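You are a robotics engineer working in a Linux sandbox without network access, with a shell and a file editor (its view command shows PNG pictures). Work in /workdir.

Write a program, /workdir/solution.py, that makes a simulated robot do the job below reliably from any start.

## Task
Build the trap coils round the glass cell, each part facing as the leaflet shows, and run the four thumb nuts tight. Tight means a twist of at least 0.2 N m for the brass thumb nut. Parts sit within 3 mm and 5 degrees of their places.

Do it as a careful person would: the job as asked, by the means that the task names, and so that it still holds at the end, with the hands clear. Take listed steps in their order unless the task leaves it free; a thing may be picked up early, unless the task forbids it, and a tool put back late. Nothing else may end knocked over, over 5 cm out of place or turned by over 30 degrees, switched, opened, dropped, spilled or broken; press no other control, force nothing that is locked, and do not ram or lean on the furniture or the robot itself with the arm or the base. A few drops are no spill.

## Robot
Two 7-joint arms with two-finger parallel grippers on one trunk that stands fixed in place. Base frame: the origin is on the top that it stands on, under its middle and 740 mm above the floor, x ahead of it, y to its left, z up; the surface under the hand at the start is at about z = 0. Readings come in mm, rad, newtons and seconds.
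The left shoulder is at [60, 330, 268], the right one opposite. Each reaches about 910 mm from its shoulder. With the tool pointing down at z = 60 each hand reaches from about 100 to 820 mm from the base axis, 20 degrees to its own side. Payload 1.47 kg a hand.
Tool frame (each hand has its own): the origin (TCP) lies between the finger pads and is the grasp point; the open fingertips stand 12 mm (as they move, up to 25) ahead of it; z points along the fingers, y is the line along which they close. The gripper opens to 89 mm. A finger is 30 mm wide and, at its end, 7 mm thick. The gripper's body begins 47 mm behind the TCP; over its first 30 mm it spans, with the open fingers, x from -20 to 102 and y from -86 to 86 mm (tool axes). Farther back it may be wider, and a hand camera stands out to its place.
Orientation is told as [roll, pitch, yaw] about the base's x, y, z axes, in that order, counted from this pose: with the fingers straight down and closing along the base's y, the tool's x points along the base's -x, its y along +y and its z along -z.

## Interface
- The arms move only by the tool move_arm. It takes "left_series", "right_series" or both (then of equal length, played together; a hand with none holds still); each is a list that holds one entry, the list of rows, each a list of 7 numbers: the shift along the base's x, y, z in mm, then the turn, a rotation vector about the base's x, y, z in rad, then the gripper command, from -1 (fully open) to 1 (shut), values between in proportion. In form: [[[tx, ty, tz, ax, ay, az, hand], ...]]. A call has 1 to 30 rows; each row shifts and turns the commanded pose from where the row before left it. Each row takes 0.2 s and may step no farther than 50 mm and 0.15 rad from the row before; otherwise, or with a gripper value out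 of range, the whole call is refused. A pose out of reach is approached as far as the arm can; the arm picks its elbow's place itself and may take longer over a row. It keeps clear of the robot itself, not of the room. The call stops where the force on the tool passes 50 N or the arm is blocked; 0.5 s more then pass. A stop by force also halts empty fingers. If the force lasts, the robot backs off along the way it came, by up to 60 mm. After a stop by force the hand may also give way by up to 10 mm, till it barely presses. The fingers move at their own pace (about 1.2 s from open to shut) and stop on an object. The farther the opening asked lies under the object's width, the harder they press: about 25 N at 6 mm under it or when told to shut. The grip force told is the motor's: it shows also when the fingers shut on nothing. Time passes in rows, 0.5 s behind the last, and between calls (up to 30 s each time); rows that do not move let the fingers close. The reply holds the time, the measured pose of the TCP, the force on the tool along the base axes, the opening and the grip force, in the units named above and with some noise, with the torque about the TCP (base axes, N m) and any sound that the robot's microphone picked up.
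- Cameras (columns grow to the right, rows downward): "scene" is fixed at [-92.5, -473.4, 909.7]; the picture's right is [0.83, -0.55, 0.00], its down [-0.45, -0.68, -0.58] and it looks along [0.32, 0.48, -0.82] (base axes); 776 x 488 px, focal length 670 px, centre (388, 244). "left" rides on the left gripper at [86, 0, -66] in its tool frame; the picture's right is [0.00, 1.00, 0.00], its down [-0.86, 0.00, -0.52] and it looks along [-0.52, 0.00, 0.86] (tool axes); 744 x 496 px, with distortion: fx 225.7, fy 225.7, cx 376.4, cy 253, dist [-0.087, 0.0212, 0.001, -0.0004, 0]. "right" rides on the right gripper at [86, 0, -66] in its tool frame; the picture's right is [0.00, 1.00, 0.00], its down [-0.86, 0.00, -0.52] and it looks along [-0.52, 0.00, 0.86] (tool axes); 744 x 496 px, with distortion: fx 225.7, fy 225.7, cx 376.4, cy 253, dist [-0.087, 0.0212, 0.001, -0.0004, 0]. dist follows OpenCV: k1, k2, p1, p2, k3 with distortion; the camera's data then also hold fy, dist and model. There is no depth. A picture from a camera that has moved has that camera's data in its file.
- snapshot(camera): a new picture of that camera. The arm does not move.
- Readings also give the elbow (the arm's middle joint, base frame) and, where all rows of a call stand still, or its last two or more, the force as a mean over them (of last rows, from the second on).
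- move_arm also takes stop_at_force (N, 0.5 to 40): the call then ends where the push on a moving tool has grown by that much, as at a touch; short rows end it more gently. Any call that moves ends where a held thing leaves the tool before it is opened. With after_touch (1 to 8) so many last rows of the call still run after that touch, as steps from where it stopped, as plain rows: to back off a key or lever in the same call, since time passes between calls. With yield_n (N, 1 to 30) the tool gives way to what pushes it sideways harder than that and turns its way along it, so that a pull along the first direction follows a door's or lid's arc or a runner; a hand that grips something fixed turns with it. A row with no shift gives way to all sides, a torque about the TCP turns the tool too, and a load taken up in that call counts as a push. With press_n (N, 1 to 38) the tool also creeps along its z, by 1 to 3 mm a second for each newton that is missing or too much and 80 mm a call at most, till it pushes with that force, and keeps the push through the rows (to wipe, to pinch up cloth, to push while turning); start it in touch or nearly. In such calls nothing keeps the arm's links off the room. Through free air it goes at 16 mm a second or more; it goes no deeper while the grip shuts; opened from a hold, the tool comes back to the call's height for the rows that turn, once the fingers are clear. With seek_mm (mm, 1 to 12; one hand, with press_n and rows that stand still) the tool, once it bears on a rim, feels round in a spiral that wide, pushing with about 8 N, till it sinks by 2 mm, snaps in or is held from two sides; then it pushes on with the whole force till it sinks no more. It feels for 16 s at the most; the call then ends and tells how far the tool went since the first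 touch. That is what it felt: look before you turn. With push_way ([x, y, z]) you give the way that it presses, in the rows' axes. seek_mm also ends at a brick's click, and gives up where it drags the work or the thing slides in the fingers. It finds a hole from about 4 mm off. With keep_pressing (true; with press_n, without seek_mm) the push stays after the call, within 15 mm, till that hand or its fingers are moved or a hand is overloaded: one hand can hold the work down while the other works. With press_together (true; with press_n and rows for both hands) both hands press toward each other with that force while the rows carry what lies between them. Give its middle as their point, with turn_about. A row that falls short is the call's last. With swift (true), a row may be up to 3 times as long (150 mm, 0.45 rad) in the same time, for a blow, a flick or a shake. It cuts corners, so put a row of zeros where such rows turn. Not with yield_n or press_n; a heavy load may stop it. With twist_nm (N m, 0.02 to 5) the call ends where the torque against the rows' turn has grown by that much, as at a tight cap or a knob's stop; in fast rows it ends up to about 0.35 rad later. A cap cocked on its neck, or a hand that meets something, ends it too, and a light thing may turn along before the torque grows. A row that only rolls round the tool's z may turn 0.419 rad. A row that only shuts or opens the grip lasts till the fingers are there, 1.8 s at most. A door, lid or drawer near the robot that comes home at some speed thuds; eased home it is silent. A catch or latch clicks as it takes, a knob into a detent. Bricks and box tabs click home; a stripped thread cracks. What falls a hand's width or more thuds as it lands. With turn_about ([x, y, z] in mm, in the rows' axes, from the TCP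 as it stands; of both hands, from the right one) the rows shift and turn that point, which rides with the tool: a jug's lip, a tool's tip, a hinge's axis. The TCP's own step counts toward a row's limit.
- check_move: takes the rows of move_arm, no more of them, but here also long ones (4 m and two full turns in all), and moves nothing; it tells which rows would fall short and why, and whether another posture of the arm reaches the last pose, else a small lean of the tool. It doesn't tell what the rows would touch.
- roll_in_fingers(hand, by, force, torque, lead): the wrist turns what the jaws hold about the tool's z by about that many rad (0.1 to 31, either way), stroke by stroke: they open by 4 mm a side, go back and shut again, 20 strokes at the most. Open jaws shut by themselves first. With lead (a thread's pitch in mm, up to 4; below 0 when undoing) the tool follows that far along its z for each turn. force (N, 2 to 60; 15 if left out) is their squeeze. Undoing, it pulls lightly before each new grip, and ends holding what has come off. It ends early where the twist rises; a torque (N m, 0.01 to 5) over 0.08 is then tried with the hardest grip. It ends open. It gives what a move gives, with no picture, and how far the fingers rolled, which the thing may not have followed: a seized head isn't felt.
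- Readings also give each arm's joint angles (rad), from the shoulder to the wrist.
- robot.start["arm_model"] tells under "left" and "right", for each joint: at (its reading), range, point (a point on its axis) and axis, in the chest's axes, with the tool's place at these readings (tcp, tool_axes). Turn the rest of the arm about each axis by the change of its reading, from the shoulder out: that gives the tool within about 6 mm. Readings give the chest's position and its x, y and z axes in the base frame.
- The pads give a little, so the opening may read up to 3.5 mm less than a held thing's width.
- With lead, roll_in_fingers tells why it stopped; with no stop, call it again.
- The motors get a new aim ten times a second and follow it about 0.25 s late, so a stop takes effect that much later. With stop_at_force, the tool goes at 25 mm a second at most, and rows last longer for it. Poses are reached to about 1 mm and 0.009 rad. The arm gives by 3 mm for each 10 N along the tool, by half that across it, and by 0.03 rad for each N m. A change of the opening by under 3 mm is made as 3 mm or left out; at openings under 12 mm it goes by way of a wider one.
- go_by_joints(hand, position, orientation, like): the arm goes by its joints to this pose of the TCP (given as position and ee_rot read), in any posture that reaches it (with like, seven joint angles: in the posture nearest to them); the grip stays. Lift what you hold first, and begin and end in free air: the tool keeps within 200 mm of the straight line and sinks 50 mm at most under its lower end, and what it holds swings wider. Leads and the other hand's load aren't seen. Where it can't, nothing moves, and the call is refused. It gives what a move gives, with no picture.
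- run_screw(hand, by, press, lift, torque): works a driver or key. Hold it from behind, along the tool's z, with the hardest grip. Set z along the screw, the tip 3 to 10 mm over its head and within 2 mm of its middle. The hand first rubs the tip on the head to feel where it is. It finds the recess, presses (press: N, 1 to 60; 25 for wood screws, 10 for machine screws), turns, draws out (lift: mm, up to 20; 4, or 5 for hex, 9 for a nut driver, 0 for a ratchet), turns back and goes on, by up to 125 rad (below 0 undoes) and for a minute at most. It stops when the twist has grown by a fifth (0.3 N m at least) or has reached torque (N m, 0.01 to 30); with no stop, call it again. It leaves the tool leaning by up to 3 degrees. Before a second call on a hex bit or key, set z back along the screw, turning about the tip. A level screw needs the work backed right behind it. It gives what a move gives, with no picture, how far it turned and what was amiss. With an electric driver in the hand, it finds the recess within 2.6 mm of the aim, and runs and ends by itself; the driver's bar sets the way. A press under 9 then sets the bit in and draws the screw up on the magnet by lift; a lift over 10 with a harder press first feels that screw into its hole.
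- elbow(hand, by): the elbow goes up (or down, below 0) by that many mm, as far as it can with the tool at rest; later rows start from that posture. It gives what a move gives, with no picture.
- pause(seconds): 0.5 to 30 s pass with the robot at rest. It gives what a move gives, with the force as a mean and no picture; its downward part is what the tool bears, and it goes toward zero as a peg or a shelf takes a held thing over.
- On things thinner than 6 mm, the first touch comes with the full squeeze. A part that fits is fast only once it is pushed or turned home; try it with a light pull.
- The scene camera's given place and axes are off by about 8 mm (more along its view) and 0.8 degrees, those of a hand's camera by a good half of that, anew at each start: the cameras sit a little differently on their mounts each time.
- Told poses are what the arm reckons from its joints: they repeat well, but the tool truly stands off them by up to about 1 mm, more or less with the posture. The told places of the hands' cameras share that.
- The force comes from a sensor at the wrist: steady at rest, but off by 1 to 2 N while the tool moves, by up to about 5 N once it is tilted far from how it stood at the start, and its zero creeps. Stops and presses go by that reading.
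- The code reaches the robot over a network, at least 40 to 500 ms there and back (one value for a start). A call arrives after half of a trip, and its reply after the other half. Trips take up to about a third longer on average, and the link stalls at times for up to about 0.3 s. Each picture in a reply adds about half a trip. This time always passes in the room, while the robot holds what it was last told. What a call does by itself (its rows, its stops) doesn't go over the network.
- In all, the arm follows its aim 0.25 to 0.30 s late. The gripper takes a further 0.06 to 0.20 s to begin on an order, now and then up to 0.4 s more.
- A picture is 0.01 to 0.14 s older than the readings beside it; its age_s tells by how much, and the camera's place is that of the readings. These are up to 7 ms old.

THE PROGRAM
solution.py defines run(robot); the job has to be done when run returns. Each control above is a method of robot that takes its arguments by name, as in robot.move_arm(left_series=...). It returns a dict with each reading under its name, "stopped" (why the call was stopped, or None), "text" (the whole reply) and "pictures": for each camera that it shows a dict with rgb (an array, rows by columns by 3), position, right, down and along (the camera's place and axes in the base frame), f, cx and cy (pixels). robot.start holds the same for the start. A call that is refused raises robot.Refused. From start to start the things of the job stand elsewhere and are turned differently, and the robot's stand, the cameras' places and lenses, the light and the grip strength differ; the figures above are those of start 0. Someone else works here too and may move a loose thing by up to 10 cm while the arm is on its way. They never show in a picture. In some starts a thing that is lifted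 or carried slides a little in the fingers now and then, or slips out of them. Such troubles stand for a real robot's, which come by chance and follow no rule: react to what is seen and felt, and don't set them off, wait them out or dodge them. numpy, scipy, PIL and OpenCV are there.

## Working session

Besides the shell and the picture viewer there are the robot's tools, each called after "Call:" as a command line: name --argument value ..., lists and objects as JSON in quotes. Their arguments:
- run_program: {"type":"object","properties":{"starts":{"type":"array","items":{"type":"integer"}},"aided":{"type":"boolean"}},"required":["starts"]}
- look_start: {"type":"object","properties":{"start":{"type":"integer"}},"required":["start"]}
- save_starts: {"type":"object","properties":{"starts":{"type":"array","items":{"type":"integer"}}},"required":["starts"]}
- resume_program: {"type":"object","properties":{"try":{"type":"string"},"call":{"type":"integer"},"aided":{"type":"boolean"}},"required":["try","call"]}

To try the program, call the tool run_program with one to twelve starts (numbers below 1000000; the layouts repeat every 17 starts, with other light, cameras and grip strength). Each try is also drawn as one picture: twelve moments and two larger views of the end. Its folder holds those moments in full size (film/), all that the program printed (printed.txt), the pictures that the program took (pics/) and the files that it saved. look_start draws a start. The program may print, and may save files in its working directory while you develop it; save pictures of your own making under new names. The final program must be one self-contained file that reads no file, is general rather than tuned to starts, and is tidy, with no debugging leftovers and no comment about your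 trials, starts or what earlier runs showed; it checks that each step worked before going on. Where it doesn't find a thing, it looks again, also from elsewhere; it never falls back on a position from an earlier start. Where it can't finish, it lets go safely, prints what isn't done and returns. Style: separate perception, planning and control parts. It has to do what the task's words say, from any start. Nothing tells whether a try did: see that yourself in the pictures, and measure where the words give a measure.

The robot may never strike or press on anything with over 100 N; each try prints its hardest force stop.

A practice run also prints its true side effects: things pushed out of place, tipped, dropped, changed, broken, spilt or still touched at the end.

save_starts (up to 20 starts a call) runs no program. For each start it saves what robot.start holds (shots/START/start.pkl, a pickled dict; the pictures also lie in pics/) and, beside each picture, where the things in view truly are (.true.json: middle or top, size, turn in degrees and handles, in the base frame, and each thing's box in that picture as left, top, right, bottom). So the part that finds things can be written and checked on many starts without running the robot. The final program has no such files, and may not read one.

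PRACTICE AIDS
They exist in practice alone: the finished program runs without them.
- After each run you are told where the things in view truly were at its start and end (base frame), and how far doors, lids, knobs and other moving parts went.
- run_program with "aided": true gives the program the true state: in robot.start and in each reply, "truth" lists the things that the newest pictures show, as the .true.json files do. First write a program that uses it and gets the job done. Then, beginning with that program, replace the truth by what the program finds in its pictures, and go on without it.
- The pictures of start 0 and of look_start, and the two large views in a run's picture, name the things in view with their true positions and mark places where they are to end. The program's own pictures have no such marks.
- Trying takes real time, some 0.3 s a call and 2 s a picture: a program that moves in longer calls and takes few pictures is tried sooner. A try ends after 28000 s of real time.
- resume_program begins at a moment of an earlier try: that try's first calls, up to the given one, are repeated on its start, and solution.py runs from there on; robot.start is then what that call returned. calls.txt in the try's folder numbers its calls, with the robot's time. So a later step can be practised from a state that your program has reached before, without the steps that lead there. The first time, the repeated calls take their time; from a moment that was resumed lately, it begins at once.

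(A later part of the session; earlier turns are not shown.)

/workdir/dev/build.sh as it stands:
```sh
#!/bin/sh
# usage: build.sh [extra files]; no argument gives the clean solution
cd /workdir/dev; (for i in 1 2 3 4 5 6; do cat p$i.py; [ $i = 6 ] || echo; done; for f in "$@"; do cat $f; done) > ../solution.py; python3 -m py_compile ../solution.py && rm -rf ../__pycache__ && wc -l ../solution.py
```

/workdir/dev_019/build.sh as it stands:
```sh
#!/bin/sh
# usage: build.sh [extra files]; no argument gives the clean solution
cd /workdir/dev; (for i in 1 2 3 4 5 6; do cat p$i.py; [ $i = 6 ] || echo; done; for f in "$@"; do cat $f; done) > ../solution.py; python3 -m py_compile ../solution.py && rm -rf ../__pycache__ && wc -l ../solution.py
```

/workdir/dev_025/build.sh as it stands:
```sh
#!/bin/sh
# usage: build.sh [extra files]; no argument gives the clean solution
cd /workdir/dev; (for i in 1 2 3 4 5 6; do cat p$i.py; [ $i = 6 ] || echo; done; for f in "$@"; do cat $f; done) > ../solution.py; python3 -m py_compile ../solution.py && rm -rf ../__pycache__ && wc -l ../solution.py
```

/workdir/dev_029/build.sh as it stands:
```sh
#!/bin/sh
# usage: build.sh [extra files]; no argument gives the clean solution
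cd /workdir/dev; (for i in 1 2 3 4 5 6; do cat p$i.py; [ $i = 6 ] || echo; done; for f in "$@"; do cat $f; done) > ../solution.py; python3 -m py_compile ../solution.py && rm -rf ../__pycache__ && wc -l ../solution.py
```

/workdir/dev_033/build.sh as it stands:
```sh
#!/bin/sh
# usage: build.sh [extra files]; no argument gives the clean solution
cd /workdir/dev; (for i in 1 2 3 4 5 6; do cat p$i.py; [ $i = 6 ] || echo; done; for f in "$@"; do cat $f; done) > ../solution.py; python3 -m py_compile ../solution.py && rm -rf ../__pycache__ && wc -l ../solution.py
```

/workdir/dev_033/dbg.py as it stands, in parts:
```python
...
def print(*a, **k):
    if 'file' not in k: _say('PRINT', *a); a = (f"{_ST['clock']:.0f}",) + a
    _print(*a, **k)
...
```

```bash
cd /workdir && cat dev/p5.py dev/p6.py | head -480
```

```text
# =============================================================================================
# Control: one hand
# =============================================================================================

class Setback(Exception):
    """A step went wrong in a way that another attempt may mend."""


class Impasse(Exception):
    """The job can't go on."""


def after(pose, row):
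    return Pose(pose.t + row[:3], spin(row[3:6]) @ pose.R)


def rows_between(start, poses, opening, step, turn_step):
    """The rows that lead from start through these poses, in the steps that the robot counts in."""
    rows, command = [], float(np.clip(1 - 2 * opening / FULL_OPENING, -1, 1))
    for pose in poses:
        shift, turn = pose.t - start.t, spin_of(pose.R @ start.R.T)
        parts = max(1, math.ceil(max(np.linalg.norm(shift) / step, np.linalg.norm(turn) / turn_step)))
        shares = np.linspace(0, 1, parts + 1)[:, None]
        totals = np.hstack([np.round(shares * shift, 1), np.round(shares * turn, 3)])
        rows += [[*change, command] for change in np.diff(totals, axis=0).round(3).tolist()]
        start = after(start, totals[-1])
    return rows


class Hand:
    """One arm with its gripper and camera.

    Its load is a Thing placed in the tool frame, where plumb is the way that was up when it was taken.
    """

    def __init__(self, robot, name):
        self.robot, self.name = robot, name
        self.arm, self.camera = Arm(1 if name == "left" else -1), Camera()
        self.offset, self.eye = np.zeros(3), None
        self.load, self.jaws, self.plumb = None, None, UP
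        self._read(robot.start)
        self.aim, self.asked = self.tool, self.opening

    def _read(self, reply):
        def value(key):
            return reply[f"{self.name}_{key}"]

        turn = Rotation.from_euler("xyz", value("ee_rot")).as_matrix() @ DOWNWARD
        self.tool = Pose(value("position") + self.offset, turn)
        self.opening, self.force = value("gripper_width"), np.array(value("ft_force"))
        self.twist = math.pi + self.arm.side * value("joint angles")[6]
        self.elbow = np.array(value("elbow"))
        self.fell_short = any("out of reach" in key for key in reply)
        self.stopped = reply.get("stopped") or ("out of reach" if self.fell_short else "")

    def correct_readings(self, by):
        self.offset = self.offset + by
        self.tool, self.aim = self.tool.shifted(by), self.aim.shifted(by)

    @property
    def holding(self):
        return self.load is not None and self.opening > self.jaws.width - 7

    @property
    def splayed(self):
        """Whether the elbow has wandered far to one side, where the joints soon meet their ends."""
        ahead = unit((self.arm.joint(self.tool) - self.arm.shoulder) * [1, 1, 0])
        return abs(np.cross(ahead, self.elbow - self.arm.shoulder)[2]) > 110

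    @property
    def hold(self):
        return Hold(self.load.pose.inverse(), self.jaws, 0.0)

    @property
    def carried(self):
        return Thing(self.load.kind, self.tool @ self.load.pose)

    def points(self, opening=None):
        """Points on the hand and its load, in the tool frame, as it goes to that opening."""
        now = round(self.opening)
        points = hand_points(max(now, opening or 0), min(now, opening or now))
        return points if self.load is None else np.vstack([points, self.load.points])

    def follow(self, poses, step=48.0, **options):
        """Moves through the poses. Tells whether it got to the end without a stop."""
        rows = rows_between(self.aim, poses, self.asked, step, 0.148)
        for first in range(0, len(rows), 30):
            batch = rows[first:first + 30]
            self._read(self.robot.move_arm(**{f"{self.name}_series": [batch]}, **options))
            self.aim = reduce(after, batch, self.aim)
            astray = (np.linalg.norm(self.aim.t - self.tool.t) > 5
                      or np.linalg.norm(spin_of(self.aim.R @ self.tool.R.T)) > 0.05)
            if self.stopped or astray:
                self.aim = self.tool
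                return False
        return True

    def go_by_joints(self, pose, like):
        turn = Rotation.from_matrix(pose.R @ DOWNWARD).as_euler("xyz")
        self._read(self.robot.go_by_joints(hand=self.name, position=(pose.t - self.offset).tolist(),
                                           orientation=turn.tolist(), like=like))
        self.aim = self.tool

    def lift_elbow(self):
        """Brings the elbow up as far as it goes, with the tool at rest."""
        self._read(self.robot.elbow(hand=self.name, by=200.0))
        self.aim = self.tool

    def unwind(self):
        """Turns the open, upright hand back to the middle of its travel, and brings the elbow up."""
        self.grip(self.jaws.opening)
        self.follow([self.aim.turned((math.pi - self.twist) * UP, self.aim.t)], stop_at_force=10.0)
        self.lift_elbow()

    def shift(self, by, **options):
        return self.follow([self.aim.shifted(by)], **options)

    def lower(self, height, step=5.0, force=5.0, way=UP):
        """Goes straight to that height of the TCP along way. Tells whether it touched nothing."""
        line = self.aim
        free = self.shift((height - line.t @ way) * way, step=step, stop_at_force=force)
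        on_line = line.shifted((self.tool.t - line.t) @ way * way)
        if self.stopped and np.linalg.norm(on_line.t - self.tool.t) < 2:
            self.aim = on_line
        return free

    def bear_down(self, lowest):
        """Goes down till a light push gets it no farther, and gives the TCP's height under that push."""
        while not self.lower(lowest, step=1.5, force=4.0):
            touched = self.tool.t[2]
            self.shift(-2 * UP)
            height = self.tool.t[2]
            if height > touched - 1.5 or height < lowest:
                self.shift((height - self.aim.t[2]) * UP)
                return height
        return self.tool.t[2]

    def grip(self, opening):
        self.asked = opening
        self.follow([self.aim])

    def settle(self, goal, keys, within=0.3):
        """Goes to a pose so closely that the key points, in the tool frame, are within so much.

        The joints stick a little, so each correction is made along with a dip from above.
        """
        self.follow([goal], step=5.0, stop_at_force=6.0)
        for _ in range(6):
            misses = goal.apply(keys) - self.tool.apply(keys)
            if self.stopped or np.hypot(*misses.T[:2]).max() < within:
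                break
            turn = 0.7 * spin_of(goal.R @ self.tool.R.T)
            aim = self.aim.turned(turn, self.tool.apply(keys).mean(axis=0))
            aim = aim.shifted(0.7 * misses.mean(axis=0) * [1, 1, 0])
            self.follow([aim.shifted(4 * UP), aim])
        return not self.stopped

    def look(self):
        self.follow([self.aim])
        picture = self.robot.snapshot(camera=self.name)["pictures"][self.name]
        view = View(picture, self.camera, self.tool, self.opening)
        self.eye = self.tool.local(view.pose.t)
        return view

    def reach(self, poses, opening):
        """Asks the robot how many of the poses it can go through, as far as one question allows."""
        rows = np.array(rows_between(self.aim, poses, opening, math.inf, math.inf))[:30]
        lengths, turns = [np.cumsum(np.linalg.norm(part, axis=1)) for part in np.hsplit(rows[:, :6], 2)]
        rows = rows[(lengths < 3900) & (turns < 1.95 * TURN)]
        answer = self.robot.check_move(**{f"{self.name}_series": [rows.tolist()]})
        short = [re.search(r"\d+", text) for key, text in answer.items() if "fall short" in key]
        return int(short[0].group()) - 1 if short else len(poses)

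    def roll(self, by, force, torque, lead):
        """Turns what is between the jaws, stroke by stroke. Tells how far, and whether it is tight."""
        reply = self.robot.roll_in_fingers(hand=self.name, by=by, force=force, torque=torque, lead=lead)
        self._read(reply)
        self.aim, self.asked, self.load = self.tool, self.opening, None
        return reply.get("fingers rolled", 0.0), "torque asked for" in self.stopped

# =============================================================================================
# Control: getting about and looking
# =============================================================================================

# Places of the left hand's TCP and its yaw for the first look; the right hand mirrors them.
SURVEY = [(400, 150, 0), (300, 110, 90), (280, 150, 180), (330, 480, 200), (330, 480, 270),
          (420, 450, -15)]
SURVEY_HEIGHT, SEARCH_HEIGHT = 300.0, 220.0
PARKED_BEARING = 0.66
PARKED_JOINTS = [-PARKED_BEARING, -0.47, 0.0, 2.29, 0.0, 1.33, 0.0]
THREE_SIDES, FOUR_SIDES = (1.1, 3.1, 5.2), (0.8, 2.4, 3.9, 5.5)


class Workplace:
    """The two hands and what they know of the table. One works while the other is parked."""

    def __init__(self, robot):
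        self.hands = [Hand(robot, "left"), Hand(robot, "right")]
        self.scene = Scene()
        self.parked = []

    def rise(self, hand, height=TRAVEL_HEIGHT):
        """Goes straight up till the hand and its load are over that height. Tells whether they are."""
        def lift():
            return raised(hand.aim, hand.points(), height).t - hand.aim.t

        if lift()[2] > 2 and not hand.shift(lift(), step=20.0) and hand.fell_short:
            hand.lift_elbow()
            hand.shift(lift(), step=20.0)
        return lift()[2] < 8

    def route(self, hand, goal, opening=None):
        points = hand.points(opening)
        return hand.arm.route(raised(hand.aim, points), hand.twist, goal, points, Relief(self.scene))

    def swing(self, hand, goal, opening=None):
        """Goes straight up and then round to a goal at travel height. Tells whether it got there."""
        clear = self.rise(hand)
        route = self.route(hand, goal, opening)
        if route is None:
            raise Setback(f"the {hand.name} hand has no clear way")
        if not clear and not hand.follow(route[:1], step=5.0, stop_at_force=6.0):
            return False
        hand.asked = opening or hand.asked
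        return hand.follow(route)

    def travel(self, hand, goal, opening=None):
        self.use(hand)
        if not self.swing(hand, goal, opening):
            raise Setback(f"the {hand.name} hand was stopped on its way")

    def park(self, hand):
        """Takes a hand aside, and brings its arm back into an easy posture if it has left that."""
        if hand in self.parked:
            return
        aside = hand.arm.tool_at([340, PARKED_BEARING * hand.arm.side, SURVEY_HEIGHT, 0, 0, math.pi])
        if not (self.swing(hand, aside) or hand.fell_short):
            raise Setback(f"the {hand.name} hand was stopped on its way aside")
        if hand.fell_short or hand.splayed:
            self.rise(hand, SURVEY_HEIGHT - 12)
            if hand.tool.t[2] < SEARCH_HEIGHT:
                raise Setback(f"the {hand.name} hand can't get up high enough to be parked")
            hand.go_by_joints(aside, PARKED_JOINTS)
        self.parked.append(hand)

    def use(self, hand):
        for other in self.hands:
            if other is not hand:
                self.park(other)
        if hand.splayed and hand.load is None:
            self.park(hand)
        self.parked = [other for other in self.parked if other is not hand]

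    def views_from(self, hand, poses):
        """Pictures from those of the poses that the hand can get to."""
        views = []
        for pose in poses:
            try:
                self.travel(hand, pose, None if hand.load else FULL_OPENING)
                views.append(hand.look())
            except Setback as setback:
                print(f"One view is left out: {setback}.")
        return views

    def overview(self, shift=0.0):
        views = []
        for hand in self.hands:
            side = hand.arm.side
            views += self.views_from(hand, [
                upright_tool(x + shift, side * (y + shift), SURVEY_HEIGHT, side * math.radians(yaw))
                for x, y, yaw in SURVEY])
        return views

    def poses_round(self, hand, spot, height, out, twists):
        """Upright poses round a spot, each that far out on its camera's side, or as near as may be."""
        relief, points = Relief(self.scene), hand_points(FULL_OPENING, FULL_OPENING)
        bearing = hand.arm.polar(upright_tool(*spot, 0))[1]
        poses = []
        for twist in sorted(twists, reverse=hand.twist > math.pi):
            x, y, _ = spot - out * about_z(bearing + twist)[:, 0]
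            polar = hand.arm.polar(upright_tool(x, y, height, bearing + twist))
            for inward, rise in product((0, 60, 120), (0, 60, 130)):
                pose = hand.arm.tool_at(np.clip(polar + [-inward, 0, rise, 0, 0, 0],
                                                [200, -3, 0, 0, 0, 0.6], [600, 3, 400, 0, 0, 5.7]))
                if hand.arm.cost(pose.shifted(-15 * UP), points, relief) < 3:
                    poses.append(pose)
                    break
        return poses

    def survey(self):
        """Finds everything on the table, and how each camera sits on its hand."""
        for hand in self.hands:
            self.rise(hand, SURVEY_HEIGHT - 12)
        scene, views = self.scene, self.overview()
        scene.table = find_table(views)
        rings = rough_rings(views, scene.table)
        for hand in self.hands:
            calibrate(hand.camera, [view for view in views if view.camera is hand.camera],
                      [Thing(ring.kind, ring.pose) for ring in rings], [], (6, 4, 3, 2, 1.5, 1, 1))
        scene.search(views, scene.table)
        if any(scene.missing(kind) for kind in STOCK):
            scene.search(views + self.overview(shift=-50.0), scene.table)
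        if scene.stand is None:
            raise Impasse("the stand is not to be seen")
        for index, hand in enumerate(reversed(self.hands)):
            self.gauge(hand, [view for view in views if view.camera is hand.camera], index == 0)
        scene.refine(views)

    def gauge(self, hand, views, first):
        """Refines a camera's mount from close over the stand, and agrees on the stand's place."""
        scene = self.scene
        poses = self.poses_round(hand, scene.stand.pose.t, 170.0, 0.0, FOUR_SIDES)
        close = self.views_from(hand, poses)
        marks = [Thing(thing.kind, thing.pose) for thing in scene.loose if thing.kind in RINGS]
        stand = Thing(STAND, scene.stand.pose)
        calibrate(hand.camera, views + close, marks + [stand], [], (2, 1.5, 1, 1))
        fit(stand, close or views, marks, ON_LEVEL, (1.5, 1))
        if first:
            scene.move_stand(stand.pose)
        elif flat_distance(stand.pose.t, scene.stand.pose.t) < 8:
            hand.camera.shift = scene.stand.pose.t - stand.pose.t
        hand.correct_readings(reading_offset(views + close) + hand.camera.shift)

    def views_round(self, spot, sides):
        hand = min(self.hands, key=lambda hand: (flat_distance(hand.arm.shoulder, spot)
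                                                 + 200 * (hand in self.parked)))
        return self.views_from(hand, self.poses_round(hand, spot * [1, 1, 0], SEARCH_HEIGHT, 50.0, sides))

    def check_stand(self):
        """Makes sure of the stand's place and of what is mounted on it."""
        views = self.views_round(self.scene.stand.pose.t, FOUR_SIDES)
        if views and self.scene.locate_stand(views):
            self.scene.audit(views)

    def look_round(self, spot):
        views = self.views_round(spot, THREE_SIDES)
        if views:
            self.scene.search(views, self.scene.round_about(spot, 220))

    def look_all_over(self, shift):
        self.scene.search(self.overview(shift), self.scene.table)

    def seek(self, lost):
        """Looks where a part last was, then round the stand, then all over, till it is found."""
        for hand in self.hands:
            self.rise(hand, SEARCH_HEIGHT - 30)
        missing = self.scene.missing(lost.kind)
        for look, where in ((self.look_round, lost.middle), (self.look_round, self.scene.stand.pose.t),
                            (self.look_all_over, 0.0), (self.look_all_over, -50.0)):
            if 0 < self.scene.missing(lost.kind) == missing:
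                look(where)

    def find(self, kind):
        """The loose parts of a kind. Whatever has gone from its place is looked for first."""
        scene = self.scene
        lost = [thing for thing in scene.last_seen if thing not in scene.sought]
        long_lost = [thing for thing in scene.last_seen if thing.kind is kind and thing not in lost]
        scene.sought += lost
        for thing in lost:
            self.seek(thing)
        for thing in long_lost:
            if not scene.of(kind):
                self.seek(thing)
        for shift in (25.0, -25.0, -75.0):
            if not scene.of(kind):
                self.look_all_over(shift)
        return scene.of(kind)


# =============================================================================================
# Control: the job
# =============================================================================================

LOOK_HEIGHT = 75.0
ATTEMPTS = 20

# A nut has to take the first twist. The second is a margin, which a weak grip may not give.
TIGHT_TWIST, FINAL_TWIST = 0.25, 0.3
RUNNING_GRIP, FINAL_GRIP = 15.0, 30.0
NUT_PITCH = 1.0
NUT_RUN = (NUT_RESTING - NUT_TIGHT) / NUT_PITCH * TURN

# Between what depths a part sinks when it has found its way. A nut that sinks more is beside its rod.
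SINKING = {NUT: (1.9, 4.5), CELL: (1.8, math.inf), **{kind: (4.5, math.inf) for kind in (SPACER, *RINGS)}}

# Rounds of offsets at which a part is tried. Those on the rods reach farthest along the camera's
# line of sight. Those on the cradle lie toward its low front wall, from where the cell is drawn back.
LATTICE = sorted(((1.4 * (i + j % 2 / 2), 1.2 * j, 0.0) for i in range(-5, 6) for j in range(-3, 4)),
                 key=lambda spot: math.hypot(spot[0] / 1.6, spot[1]))
ROD_FEELERS = [LATTICE[:9], LATTICE[:19], LATTICE[:3] + LATTICE[19:37]]
CRADLE_FEELERS = [[(0.6 * k, ahead, 0.0) for k in sorted(range(-most, most + 1), key=abs)]
                  for ahead, most in ((-3.0, 2), (-4.5, 3), (-4.5, 5))]


def key_points(kind):
    """The points of a part that have to meet the rods or the cradle."""
    if kind in RINGS:
        return np.array([(x, y, 0.0) for x, y in RODS])
    return np.array([(0, -23, 0), (0, 23, 0)] if kind is CELL else [(0, 0, 0)], float)


def sits(part, seat):
    """Whether a part is on its seat. A nut may be anywhere along its thread."""
    off = part.pose.t - seat.t
    below = NUT_RESTING - NUT_TIGHT if part.kind is NUT else 0.0
    turned = part.pose.tilt if part.kind in ROUND else np.linalg.norm(spin_of(part.pose.R @ seat.R.T))
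    return math.hypot(off[0], off[1], max(off[2], -off[2] - below, 0)) < 3 and turned < 0.085


class Builder:
    """Goes through the leaflet's steps and checks each one."""

    def __init__(self, robot):
        self.robot, self.place = robot, Workplace(robot)
        self.scene, self.hands = self.place.scene, self.place.hands
        self.tight, self.shaken, self.relaid = [], False, 0

    def planner(self, kind):
        return Planner([hand.arm for hand in self.hands], self.scene, kind, self.relaid)

    def hand_of(self, arm):
        return next(hand for hand in self.hands if hand.arm is arm)

    def build(self):
        self.place.survey()
        for _ in range(2 * len(STEPS)):
            if self.pending():
                self.relaid = 0
                self.persist(self.mount, self.pending()[0])
        for nut in [part for part in self.scene.mounted if part.kind is NUT]:
            self.persist(self.tighten, nut)
            self.tight.append(nut)
        self.place.check_stand()
        if self.pending():
            raise Impasse("not all parts are seen on their seats")

    def pending(self):
        """The steps whose seats are empty."""
        scene = self.scene
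        return [step for step in STEPS
                if not any(part.kind is step.kind
                           and np.linalg.norm(scene.stand.pose.local(part.pose.t) - step.seat.t) < 12
                           for part in scene.mounted)]

    def undone(self):
        counts = Counter(step.kind.name for step in self.pending())
        tasks = [f"mounting {count} {name}{'s' * (count > 1)}" for name, count in counts.items()]
        if len(self.tight) < len(RODS):
            tasks.append(f"making sure that {len(RODS) - len(self.tight)} of the nuts are tight")
        return tasks or ["the last look at the stand"]

    def persist(self, action, subject):
        """Repeats an action till it tells that it is done."""
        for _ in range(ATTEMPTS):
            try:
                self.free_hands()
                if action(subject):
                    return
            except (Setback, self.robot.Refused) as setback:
                print(f"{subject.kind.name.capitalize()}: {setback}.")
        raise Impasse(f"all attempts with a {subject.kind.name} failed")

    def mount(self, step):
        """Takes a part for this step. Tells whether it's seated, or an earlier step has come undone."""
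        scene, things = self.scene, self.place.find(step.kind)
        fallen = [thing for thing in things if scene.on_stand(thing)]
        if self.shaken and not fallen:
            self.shaken = False
            self.place.check_stand()
            if self.pending()[0] is not step:
                return True
        if not things:
            raise Impasse(f"a {step.kind.name} is nowhere to be seen")
        for thing in things:
            if step.kind is not CELL and sits(thing, scene.stand.pose @ step.seat):
                scene.loose.remove(thing)
                scene.mounted.append(thing)
                return True
        self.shaken |= bool(fallen)
```

```bash
cd /workdir && cat dev/p5.py dev/p6.py | tail -n +481; awk 'length>110{print FILENAME": "FNR}' dev/p?.py; python3 - <<'E'
import ast,re,collections
s=''.join(open(f'/workdir/dev/p{i}.py').read() for i in range(1,7))
t=ast.parse(s)
names=set()
for n in ast.walk(t):
    if isinstance(n,(ast.FunctionDef,ast.ClassDef)): names.add(n.name)
    if isinstance(n,ast.Name) and isinstance(n.ctx,ast.Store): names.add(n.id)
    if isinstance(n,ast.alias): names.add(n.asname or n.name)
    if isinstance(n,ast.Attribute) and isinstance(n.ctx,ast.Store): names.add(n.attr)
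c=collections.Counter(re.findall(r'\w+',s))
print([n for n in names if c[n]<2])
E
```

```text
        move = self.choose(fallen or things, step)
        if move is None:
            self.sweep(fallen or things)
            return False
        hand = self.hand_of(move.arm)
        self.take(hand, move)
        if move.rest is not None:
            self.set_down(hand, move.put, move.rest)
            self.relaid += 1
            if move.rest.tilt > 0.1:
                hand.arm.failures.append(move.put)
            return False
        self.insert(hand, step, move.put)
        if step.kind is NUT:
            self.run_down(hand, scene.stand.pose.apply(step.seat.t))
        self.let_go(hand)
        self.confirm(hand, step)
        return True

    def choose(self, things, step):
        """The best move for which there are clear routes and which the robot can make, or None."""
        planner, seat = self.planner(step.kind), self.scene.stand.pose @ step.seat
        for _ in range(80):
            move = planner.best_move(things, seat)
            if move is None:
                break
            hand, jaws = self.hand_of(move.arm), move.hold.jaws
            self.place.use(hand)
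            self.place.rise(hand)
            laden = np.vstack([closing(jaws), borne(step.kind, move.hold, move.pick).apply(step.kind.points)])
            lifted = raised(move.pick, laden)
            fetch = self.place.route(hand, raised(move.pick, closing(jaws)), jaws.opening)
            bring = fetch and hand.arm.route(lifted, math.pi, raised(move.put, laden), laden,
                                             Relief(self.scene, without=move.thing))
            if not bring:
                hand.arm.failures.append(move.pick)
                continue
            fetch, bring = thinned(fetch, 12) + [move.pick, lifted], thinned(bring, 12) + [move.put]
            reached = hand.reach(fetch + bring, jaws.opening)
            if reached == len(fetch + bring):
                return move
            hand.arm.failures.append(move.pick if reached < len(fetch) + len(bring) / 2 else move.put)
        return None

    def sweep(self, things):
        """Pushes one of these parts toward the open table with the fingertips."""
        for thing in things:
            way = self.planner(thing.kind).best_sweep(thing)
            if way is not None:
                hand, start, shift = self.hand_of(way[0]), *way[1:]
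                hand.arm.failures.append(start)
                self.place.travel(hand, raised(start, closing(SWEEPING_JAWS)), SWEEPING_JAWS.opening)
                if hand.lower(start.t[2]):
                    hand.shift(shift, step=4.0, stop_at_force=6.0)
                    hand.shift(-5 * unit(shift))
                self.scene.lose(thing)
                self.place.rise(hand)
                return
        self.scene.lose(things[0])
        raise Setback("there is no way to take it")

    def take(self, hand, move):
        """Looks at the part once more from close by, and takes it."""
        thing, hand.jaws = move.thing, move.hold.jaws
        try:
            pick = self.approach(hand, move)
            self.close_on(hand, thing, pick)
            self.scene.loose.remove(thing)
            held = hand.tool.inverse() @ thing.pose
            held.t[1] = move.hold.tool.inverse().t[1]
            if thing.kind is CELL:
                held.R = move.hold.tool.R.T
            held = borne(thing.kind, move.hold._replace(tool=held.inverse()), hand.tool)
            hand.load, hand.plumb = Thing(thing.kind, held), along_pads(hand.tool) @ hand.tool.R
            if self.scene.on_stand(thing) or hand.jaws == EAR_JAWS:
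                self.ease_off(hand, thing, pick)
        except Setback:
            if thing in self.scene.loose or self.scene.losses(thing):
                hand.arm.failures.append(move.pick)
            raise
        self.place.rise(hand)
        self.check_grip(hand)

    def approach(self, hand, move):
        """Goes over the part and looks. Gives the tool's pose for taking it."""
        thing, points = move.thing, closing(hand.jaws)
        thing.pose = move.pick @ move.hold.tool.inverse()
        hover = hovering(thing, move.pick, hand.jaws)
        over = raised(hover, points, max(LOOK_HEIGHT, thing.top + 15))
        self.place.travel(hand, raised(over, points), hand.jaws.opening)
        if not hand.lower(over.t[2]):
            self.give_up(hand, thing, "something is in the hand's way")
        self.scene.review(hand.look(), thing)
        if any(lost not in self.scene.sought for lost in self.scene.last_seen):
            raise Setback("things are no longer where they were")
        pick = thing.pose @ move.hold.tool
        if not hand.arm.clearance(pick, points, Relief(self.scene, without=thing)):
            raise Setback("there is no room for the fingers")
        return pick

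    def give_up(self, hand, thing, reason):
        """Ends an attempt to take a part. Unless the arm fell short, the part is looked for anew."""
        if hand.fell_short:
            raise Setback("it is out of reach")
        self.scene.lose(thing)
        raise Setback(reason)

    def close_on(self, hand, thing, pick):
        way, hover = way_in(thing, pick, hand.jaws), hovering(thing, pick, hand.jaws)
        hand.settle(hover, [(x, 0, fingertip(hand.jaws.width)) for x in (-15, 15)], 0.4)
        height = pick.t @ way
        if hand.lower(height + 3, way=way) and hand.lower(height, step=1.5, way=way):
            if hand.tool.t @ way > height + 0.5:
                hand.lower(2 * height - hand.tool.t @ way, step=1.5, way=way)
        try:
            if hand.tool.t @ way > height + 2:
                self.give_up(hand, thing, "the fingers came down on something")
            hand.grip(0.0)
            if abs(hand.opening - hand.jaws.width) > 5:
                hand.grip(hand.jaws.opening)
                self.give_up(hand, thing, "the fingers didn't close on it")
        except Setback:
            hand.lower(max(hover.t @ way, hand.tool.t @ way), force=10.0, way=way)
            raise

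    def ease_off(self, hand, thing, pick):
        """Lifts a part gently, and leaves it where it was if it is caught."""
        if not hand.lower(raised(hand.aim, hand.points()).t[2], force=12.0) and hand.holding:
            hand.lower(pick.t[2])
            self.let_go(hand)
            self.scene.last_seen.append(thing)
            raise Setback("it is caught on something")

    def check_grip(self, hand):
        if hand.load is not None and not hand.holding:
            self.scene.last_seen.append(resting(hand.load.kind, hand.carried.middle, 0, 0, 0))
            hand.load = None
            raise Setback("it slipped out of the fingers")

    def bring(self, hand, goal):
        try:
            self.place.travel(hand, goal)
        finally:
            self.check_grip(hand)

    def carry(self, hand, put):
        """Brings the load over that pose and measures how it lies in the fingers."""
        self.bring(hand, raised(put, hand.points()))
        view = hand.look()
        self.check_grip(hand)
        depth, swivel = (2.0, 0.03) if hand.load.kind in RINGS else (0.05, 0.001)
        part, quality = refit(hand.carried, [view], [], (2, 0.3, depth, 0.003, 0.003, swivel),
                              (10, 1, 10, 0.03, 0.3, 0.1), hand.tool.R @ axes_with((0, 1, 0), hand.plumb))
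        if quality > POOR_MATCH:
            hand.load.pose = hand.tool.inverse() @ part.pose
        return view, quality

    def present(self, hand, step, put):
        """Holds the load over its seat and measures both. Gives the tool's pose for seating it."""
        scene, (view, quality) = self.scene, self.carry(hand, put)
        stand, others = Thing(STAND, scene.stand.pose), scene.besides(scene.stand) + [hand.carried]
        fit(stand, [view], others, (0.06, 0.06, 0, 0, 0, 0.001), (2.5, 1.5, 1, 1))
        if match(stand, [view], others)[0] > POOR_MATCH:
            scene.move_stand(stand.pose)
        seat = scene.stand.pose @ step.seat
        put, hold = aligned(hand.tool, hand.load, seat), hand.hold
        if (quality < POOR_MATCH or not mountable(step.kind, hold)
                or not hand.arm.clearance(put, closing(hold.jaws), Relief(scene, spared=seat.t), -0.5)):
            raise Setback("it has shifted in the fingers")
        return put

    def insert(self, hand, step, put):
        """Feels the load onto the rods or into the cradle, and measures it anew after each round."""
        depth = step.entry - step.seat.t[2]
        for offsets in CRADLE_FEELERS if step.kind is CELL else ROD_FEELERS:
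            put = self.present(hand, step, put)
            entry = put.shifted(depth * UP)
            if step.kind not in RINGS:
                entry = self.sound(hand, entry)
            if entry is not None and self.feel(hand, entry, offsets):
                if (self.nestle if step.kind is CELL else self.slide)(hand, entry.t[2] - depth):
                    return
        self.shaken = True
        raise Setback("it doesn't go on")

    def try_at(self, hand, entry):
        """Lowers the load from just over this pose. Tells how far under it the load comes to bear."""
        keys = hand.load.pose.apply(key_points(hand.load.kind))
        hand.settle(entry.shifted(3 * UP), keys)
        self.check_grip(hand)
        sunk = entry.t[2] - hand.bear_down(entry.t[2] - 7)
        self.check_grip(hand)
        return sunk

    def sound(self, hand, entry):
        """Touches the rim beside the hole. Gives the pose at which the load truly meets the hole.

        A picture leaves open how far along the line of sight the load is; its height settles that.
        """
        sunk = self.try_at(hand, entry.shifted(5 * entry.R[:, 1]))
        hand.shift((max(sunk, 0) + 3) * UP)
        sight = entry.R @ unit(hand.load.middle - hand.eye)
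        along = sunk * sight[2] / (sight[2] ** 2 + 0.1)
        return entry.shifted([-along * sight[0], -along * sight[1], -sunk]) if sunk < 6 else None

    def feel(self, hand, entry, offsets):
        """Tries the load at one offset after the other. Tells whether it sank past the rim."""
        (least, most), opening = SINKING[hand.load.kind], hand.opening
        axes = self.scene.stand.pose.R if hand.load.kind is CELL else about_z(entry.yaw)
        for offset in offsets:
            sunk = self.try_at(hand, entry.shifted(axes @ offset))
            if least < sunk < most:
                return True
            hand.shift((max(sunk, 0) + 3) * UP)
            if not -2.5 < sunk < most or abs(hand.opening - opening) > 1:
                break
        return False

    def slide(self, hand, seated):
        """Slides the load down the rods to that height of the TCP. Tells whether it got near enough."""
        for _ in range(4):
            if hand.tool.t[2] > seated + 6:
                hand.lower(seated + 4, force=7.0)
            if seated + 1.2 < hand.tool.t[2] <= seated + 8:
                hand.lower(seated - 2, step=1.5, force=4.0)
            if hand.tool.t[2] < seated + 2.5 or not hand.holding:
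                return True
            hand.shift(np.append(np.clip(0.15 * hand.force[:2], -1, 1), 2.0))
        return hand.tool.t[2] < seated + 10

    def nestle(self, hand, seated):
        """Draws the cell back against its cradle's wall. Tells whether it then sinks to the floor."""
        back = self.scene.stand.pose.R[:, 1]
        for way in (8.0, 0.6, 0.6, 0.6):
            if hand.tool.t[2] > seated + 1.4:
                hand.shift(0.8 * UP)
                hand.shift(way * back, step=0.6, stop_at_force=4.0)
                hand.bear_down(seated - 2)
                self.check_grip(hand)
        return hand.tool.t[2] <= seated + 1.4

    def run_down(self, hand, foot):
        """Screws down the nut between the jaws, whose underside is at foot. Tells whether it got tight."""
        rolled = 0.0
        while rolled < 1.8 * NUT_RUN:
            more, tight = hand.roll(2 * TURN, RUNNING_GRIP, TIGHT_TWIST, NUT_PITCH)
            rolled += more
            ended = tight or hand.stopped or more < 1
            if hand.splayed:
                hand.unwind()
            if ended:
                return tight
            height = max(foot[2] - NUT_PITCH * rolled / TURN, NUT_TIGHT)
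            hand.settle(on_nut(foot[0], foot[1], height, hand.tool.yaw + math.pi), [(0, 0, 20)])
        return False

    def let_go(self, hand):
        hand.grip(hand.jaws.opening)
        hand.load = None
        self.place.rise(hand)

    def inspect(self, hand, part, good):
        """Measures a part that the hand has just left, from more sides if it doesn't seem good."""
        hand.shift(25 * UP)
        views, others = [hand.look()], self.scene.besides(part)
        spreads = (1, 1, 3 if part.kind is NUT else 0.3, 0, 0, 0.02), (5, 5, 10, 0.1, 0.1, 0.1)
        seen, quality = refit(part, views, others, *spreads)
        if quality < FAIR_MATCH or not good(seen):
            poses = self.place.poses_round(hand, part.pose.t * [1, 1, 0], 190.0, 30.0, THREE_SIDES)
            seen, quality = refit(part, views + self.place.views_from(hand, poses), others, *spreads)
        return seen, quality

    def confirm(self, hand, step):
        """Checks in a picture that the part sits on its seat."""
        seat = self.scene.stand.pose @ step.seat
        guess = Thing(step.kind, Pose((*seat.t[:2], NUT_TIGHT)) if step.kind is NUT else seat)
        part, quality = self.inspect(hand, guess, lambda seen: sits(seen, seat))
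        self.shaken |= quality < NO_MATCH or not sits(part, seat)
        if quality < NO_MATCH:
            self.scene.last_seen.append(resting(step.kind, part.middle, 0, 0, 0))
            raise Setback("it is not on its seat")
        if not sits(part, seat):
            self.scene.loose.append(part)
            raise Setback("it doesn't sit right")
        if step.kind is NUT:
            guess.pose.t[2] = max(part.pose.t[2], NUT_TIGHT)
        self.scene.mounted.append(guess)

    def tighten(self, nut):
        """Tries a nut once more, now that all are on. Tells whether it is down and tight."""
        way = self.planner(NUT).best_reach(nut)
        if way is None:
            raise Setback("there is no way to get at it")
        hand, tool = self.hand_of(way[0]), way[1]
        hand.jaws = JAWS[NUT]
        try:
            self.place.travel(hand, raised(tool, closing(hand.jaws)), hand.jaws.opening)
        except Setback:
            hand.arm.failures.append(tool)
            raise
        hand.settle(tool.shifted(12 * UP), [(0, 0, 20)])
        if not hand.lower(tool.t[2], step=1.5):
            raise Setback("the fingers came down on something")
        tight = self.run_down(hand, nut.pose.t)
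        hand.roll(1.5, FINAL_GRIP, FINAL_TWIST, NUT_PITCH)
        self.let_go(hand)
        nut.pose.t[2] = NUT_TIGHT
        seen, quality = self.inspect(hand, nut, lambda seen: seen.pose.t[2] < NUT_TIGHT + 2)
        nut.pose.t[2] = max(seen.pose.t[2], NUT_TIGHT)
        return tight and quality > NO_MATCH and nut.pose.t[2] < NUT_TIGHT + 2.5

    def set_down(self, hand, put, rest):
        """Lays the load on the table in that pose and lets it go."""
        if hand.jaws == EAR_JAWS:
            self.lay_out(hand, rest)
            return
        self.carry(hand, put)
        put = raised(aligned(hand.tool, hand.load, rest), hand.points(), 0.0)
        hand.follow([raised(put, hand.points())])
        if hand.lower(put.t[2] + 8):
            hand.lower(put.t[2] - 4, step=1.5, force=3.0)
        self.check_grip(hand)
        off = hand.carried.pose.t - rest.t
        self.scene.loose.append(Thing(hand.load.kind, rest.shifted(off * [1, 1, 0])))
        self.let_go(hand)

    def lay_out(self, hand, rest):
        """Stands a hanging ring on the table and leans it over to that pose, where it is sought anew."""
        ring = Thing(hand.load.kind, rest)
        top, *arc = [rest @ laying(ring.kind, hand.hold, slope)
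                     for slope in np.linspace(QUARTER, LAID_SLOPE, 9)]
        self.bring(hand, top.shifted(TRAVEL_HEIGHT * UP))
        if hand.lower(top.t[2] + 10):
            hand.lower(top.t[2] - 10, step=1.5, force=3.0)
        self.check_grip(hand)
        off = hand.aim.t - top.t - UP
        hand.follow([pose.shifted(off) for pose in arc], step=5.0, stop_at_force=20.0)
        self.scene.last_seen.append(ring)
        self.let_go(hand)

    def free_hands(self):
        """Puts down on a bare spot whatever a hand still holds."""
        for hand in self.hands:
            self.check_grip(hand)
            if hand.load is not None:
                self.place.rise(hand)
                way = self.planner(hand.load.kind).best_relay(hand.arm, hand.hold, hand.tool.t)
                if way is None:
                    raise Setback("there is no place to put it down")
                hand.arm.failures.append(way[0])
                self.set_down(hand, *way)

    def stand_back(self):
        """Leaves the hands empty and clear of the work, whatever has gone before."""
        with suppress(Setback, self.robot.Refused):
            self.free_hands()
        for hand in sorted(self.hands, key=lambda hand: hand in self.place.parked):
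            with suppress(Setback, self.robot.Refused):
                if hand.holding:
                    hand.lower(hand.tool.t[2] - hand.carried.points[:, 2].min() - 4, force=4.0)
                    self.let_go(hand)
                self.place.park(hand)


def run(robot):
    builder = Builder(robot)
    try:
        builder.build()
        print("The trap coils are built and the four thumb nuts are tight.")
    except (Impasse, Setback, robot.Refused) as reason:
        print(f"Not finished, since {reason}. Not done: {', '.join(builder.undone())}.")
    finally:
        builder.stand_back()
['run', '__matmul__']
```

```bash
cd /workdir && sh dev/build.sh && grep -n -i -E "dbg|debug|truth|pickle|open\(" solution.py; head -30 solution.py
```

```text
2445 ../solution.py
"""Builds the trap coils round the glass cell and runs the four thumb nuts tight.

The file has four parts: the shapes of the things and of the hand, perception (finding and
measuring things in the hand cameras' pictures), planning (grasps, clearance and routes) and
control (moving the arms and doing the job step by step). Lengths are mm, angles rad.
"""
import heapq
import math
import re
from collections import Counter, namedtuple
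from contextlib import suppress
from copy import copy
from functools import lru_cache, reduce
from itertools import product
from operator import itemgetter

import cv2
import numpy as np
from scipy import ndimage
from scipy.spatial.transform import Rotation

# =============================================================================================
# Shapes
# =============================================================================================

UP = np.array([0.0, 0.0, 1.0])
TURN = 2 * math.pi


def spin(vector):
```

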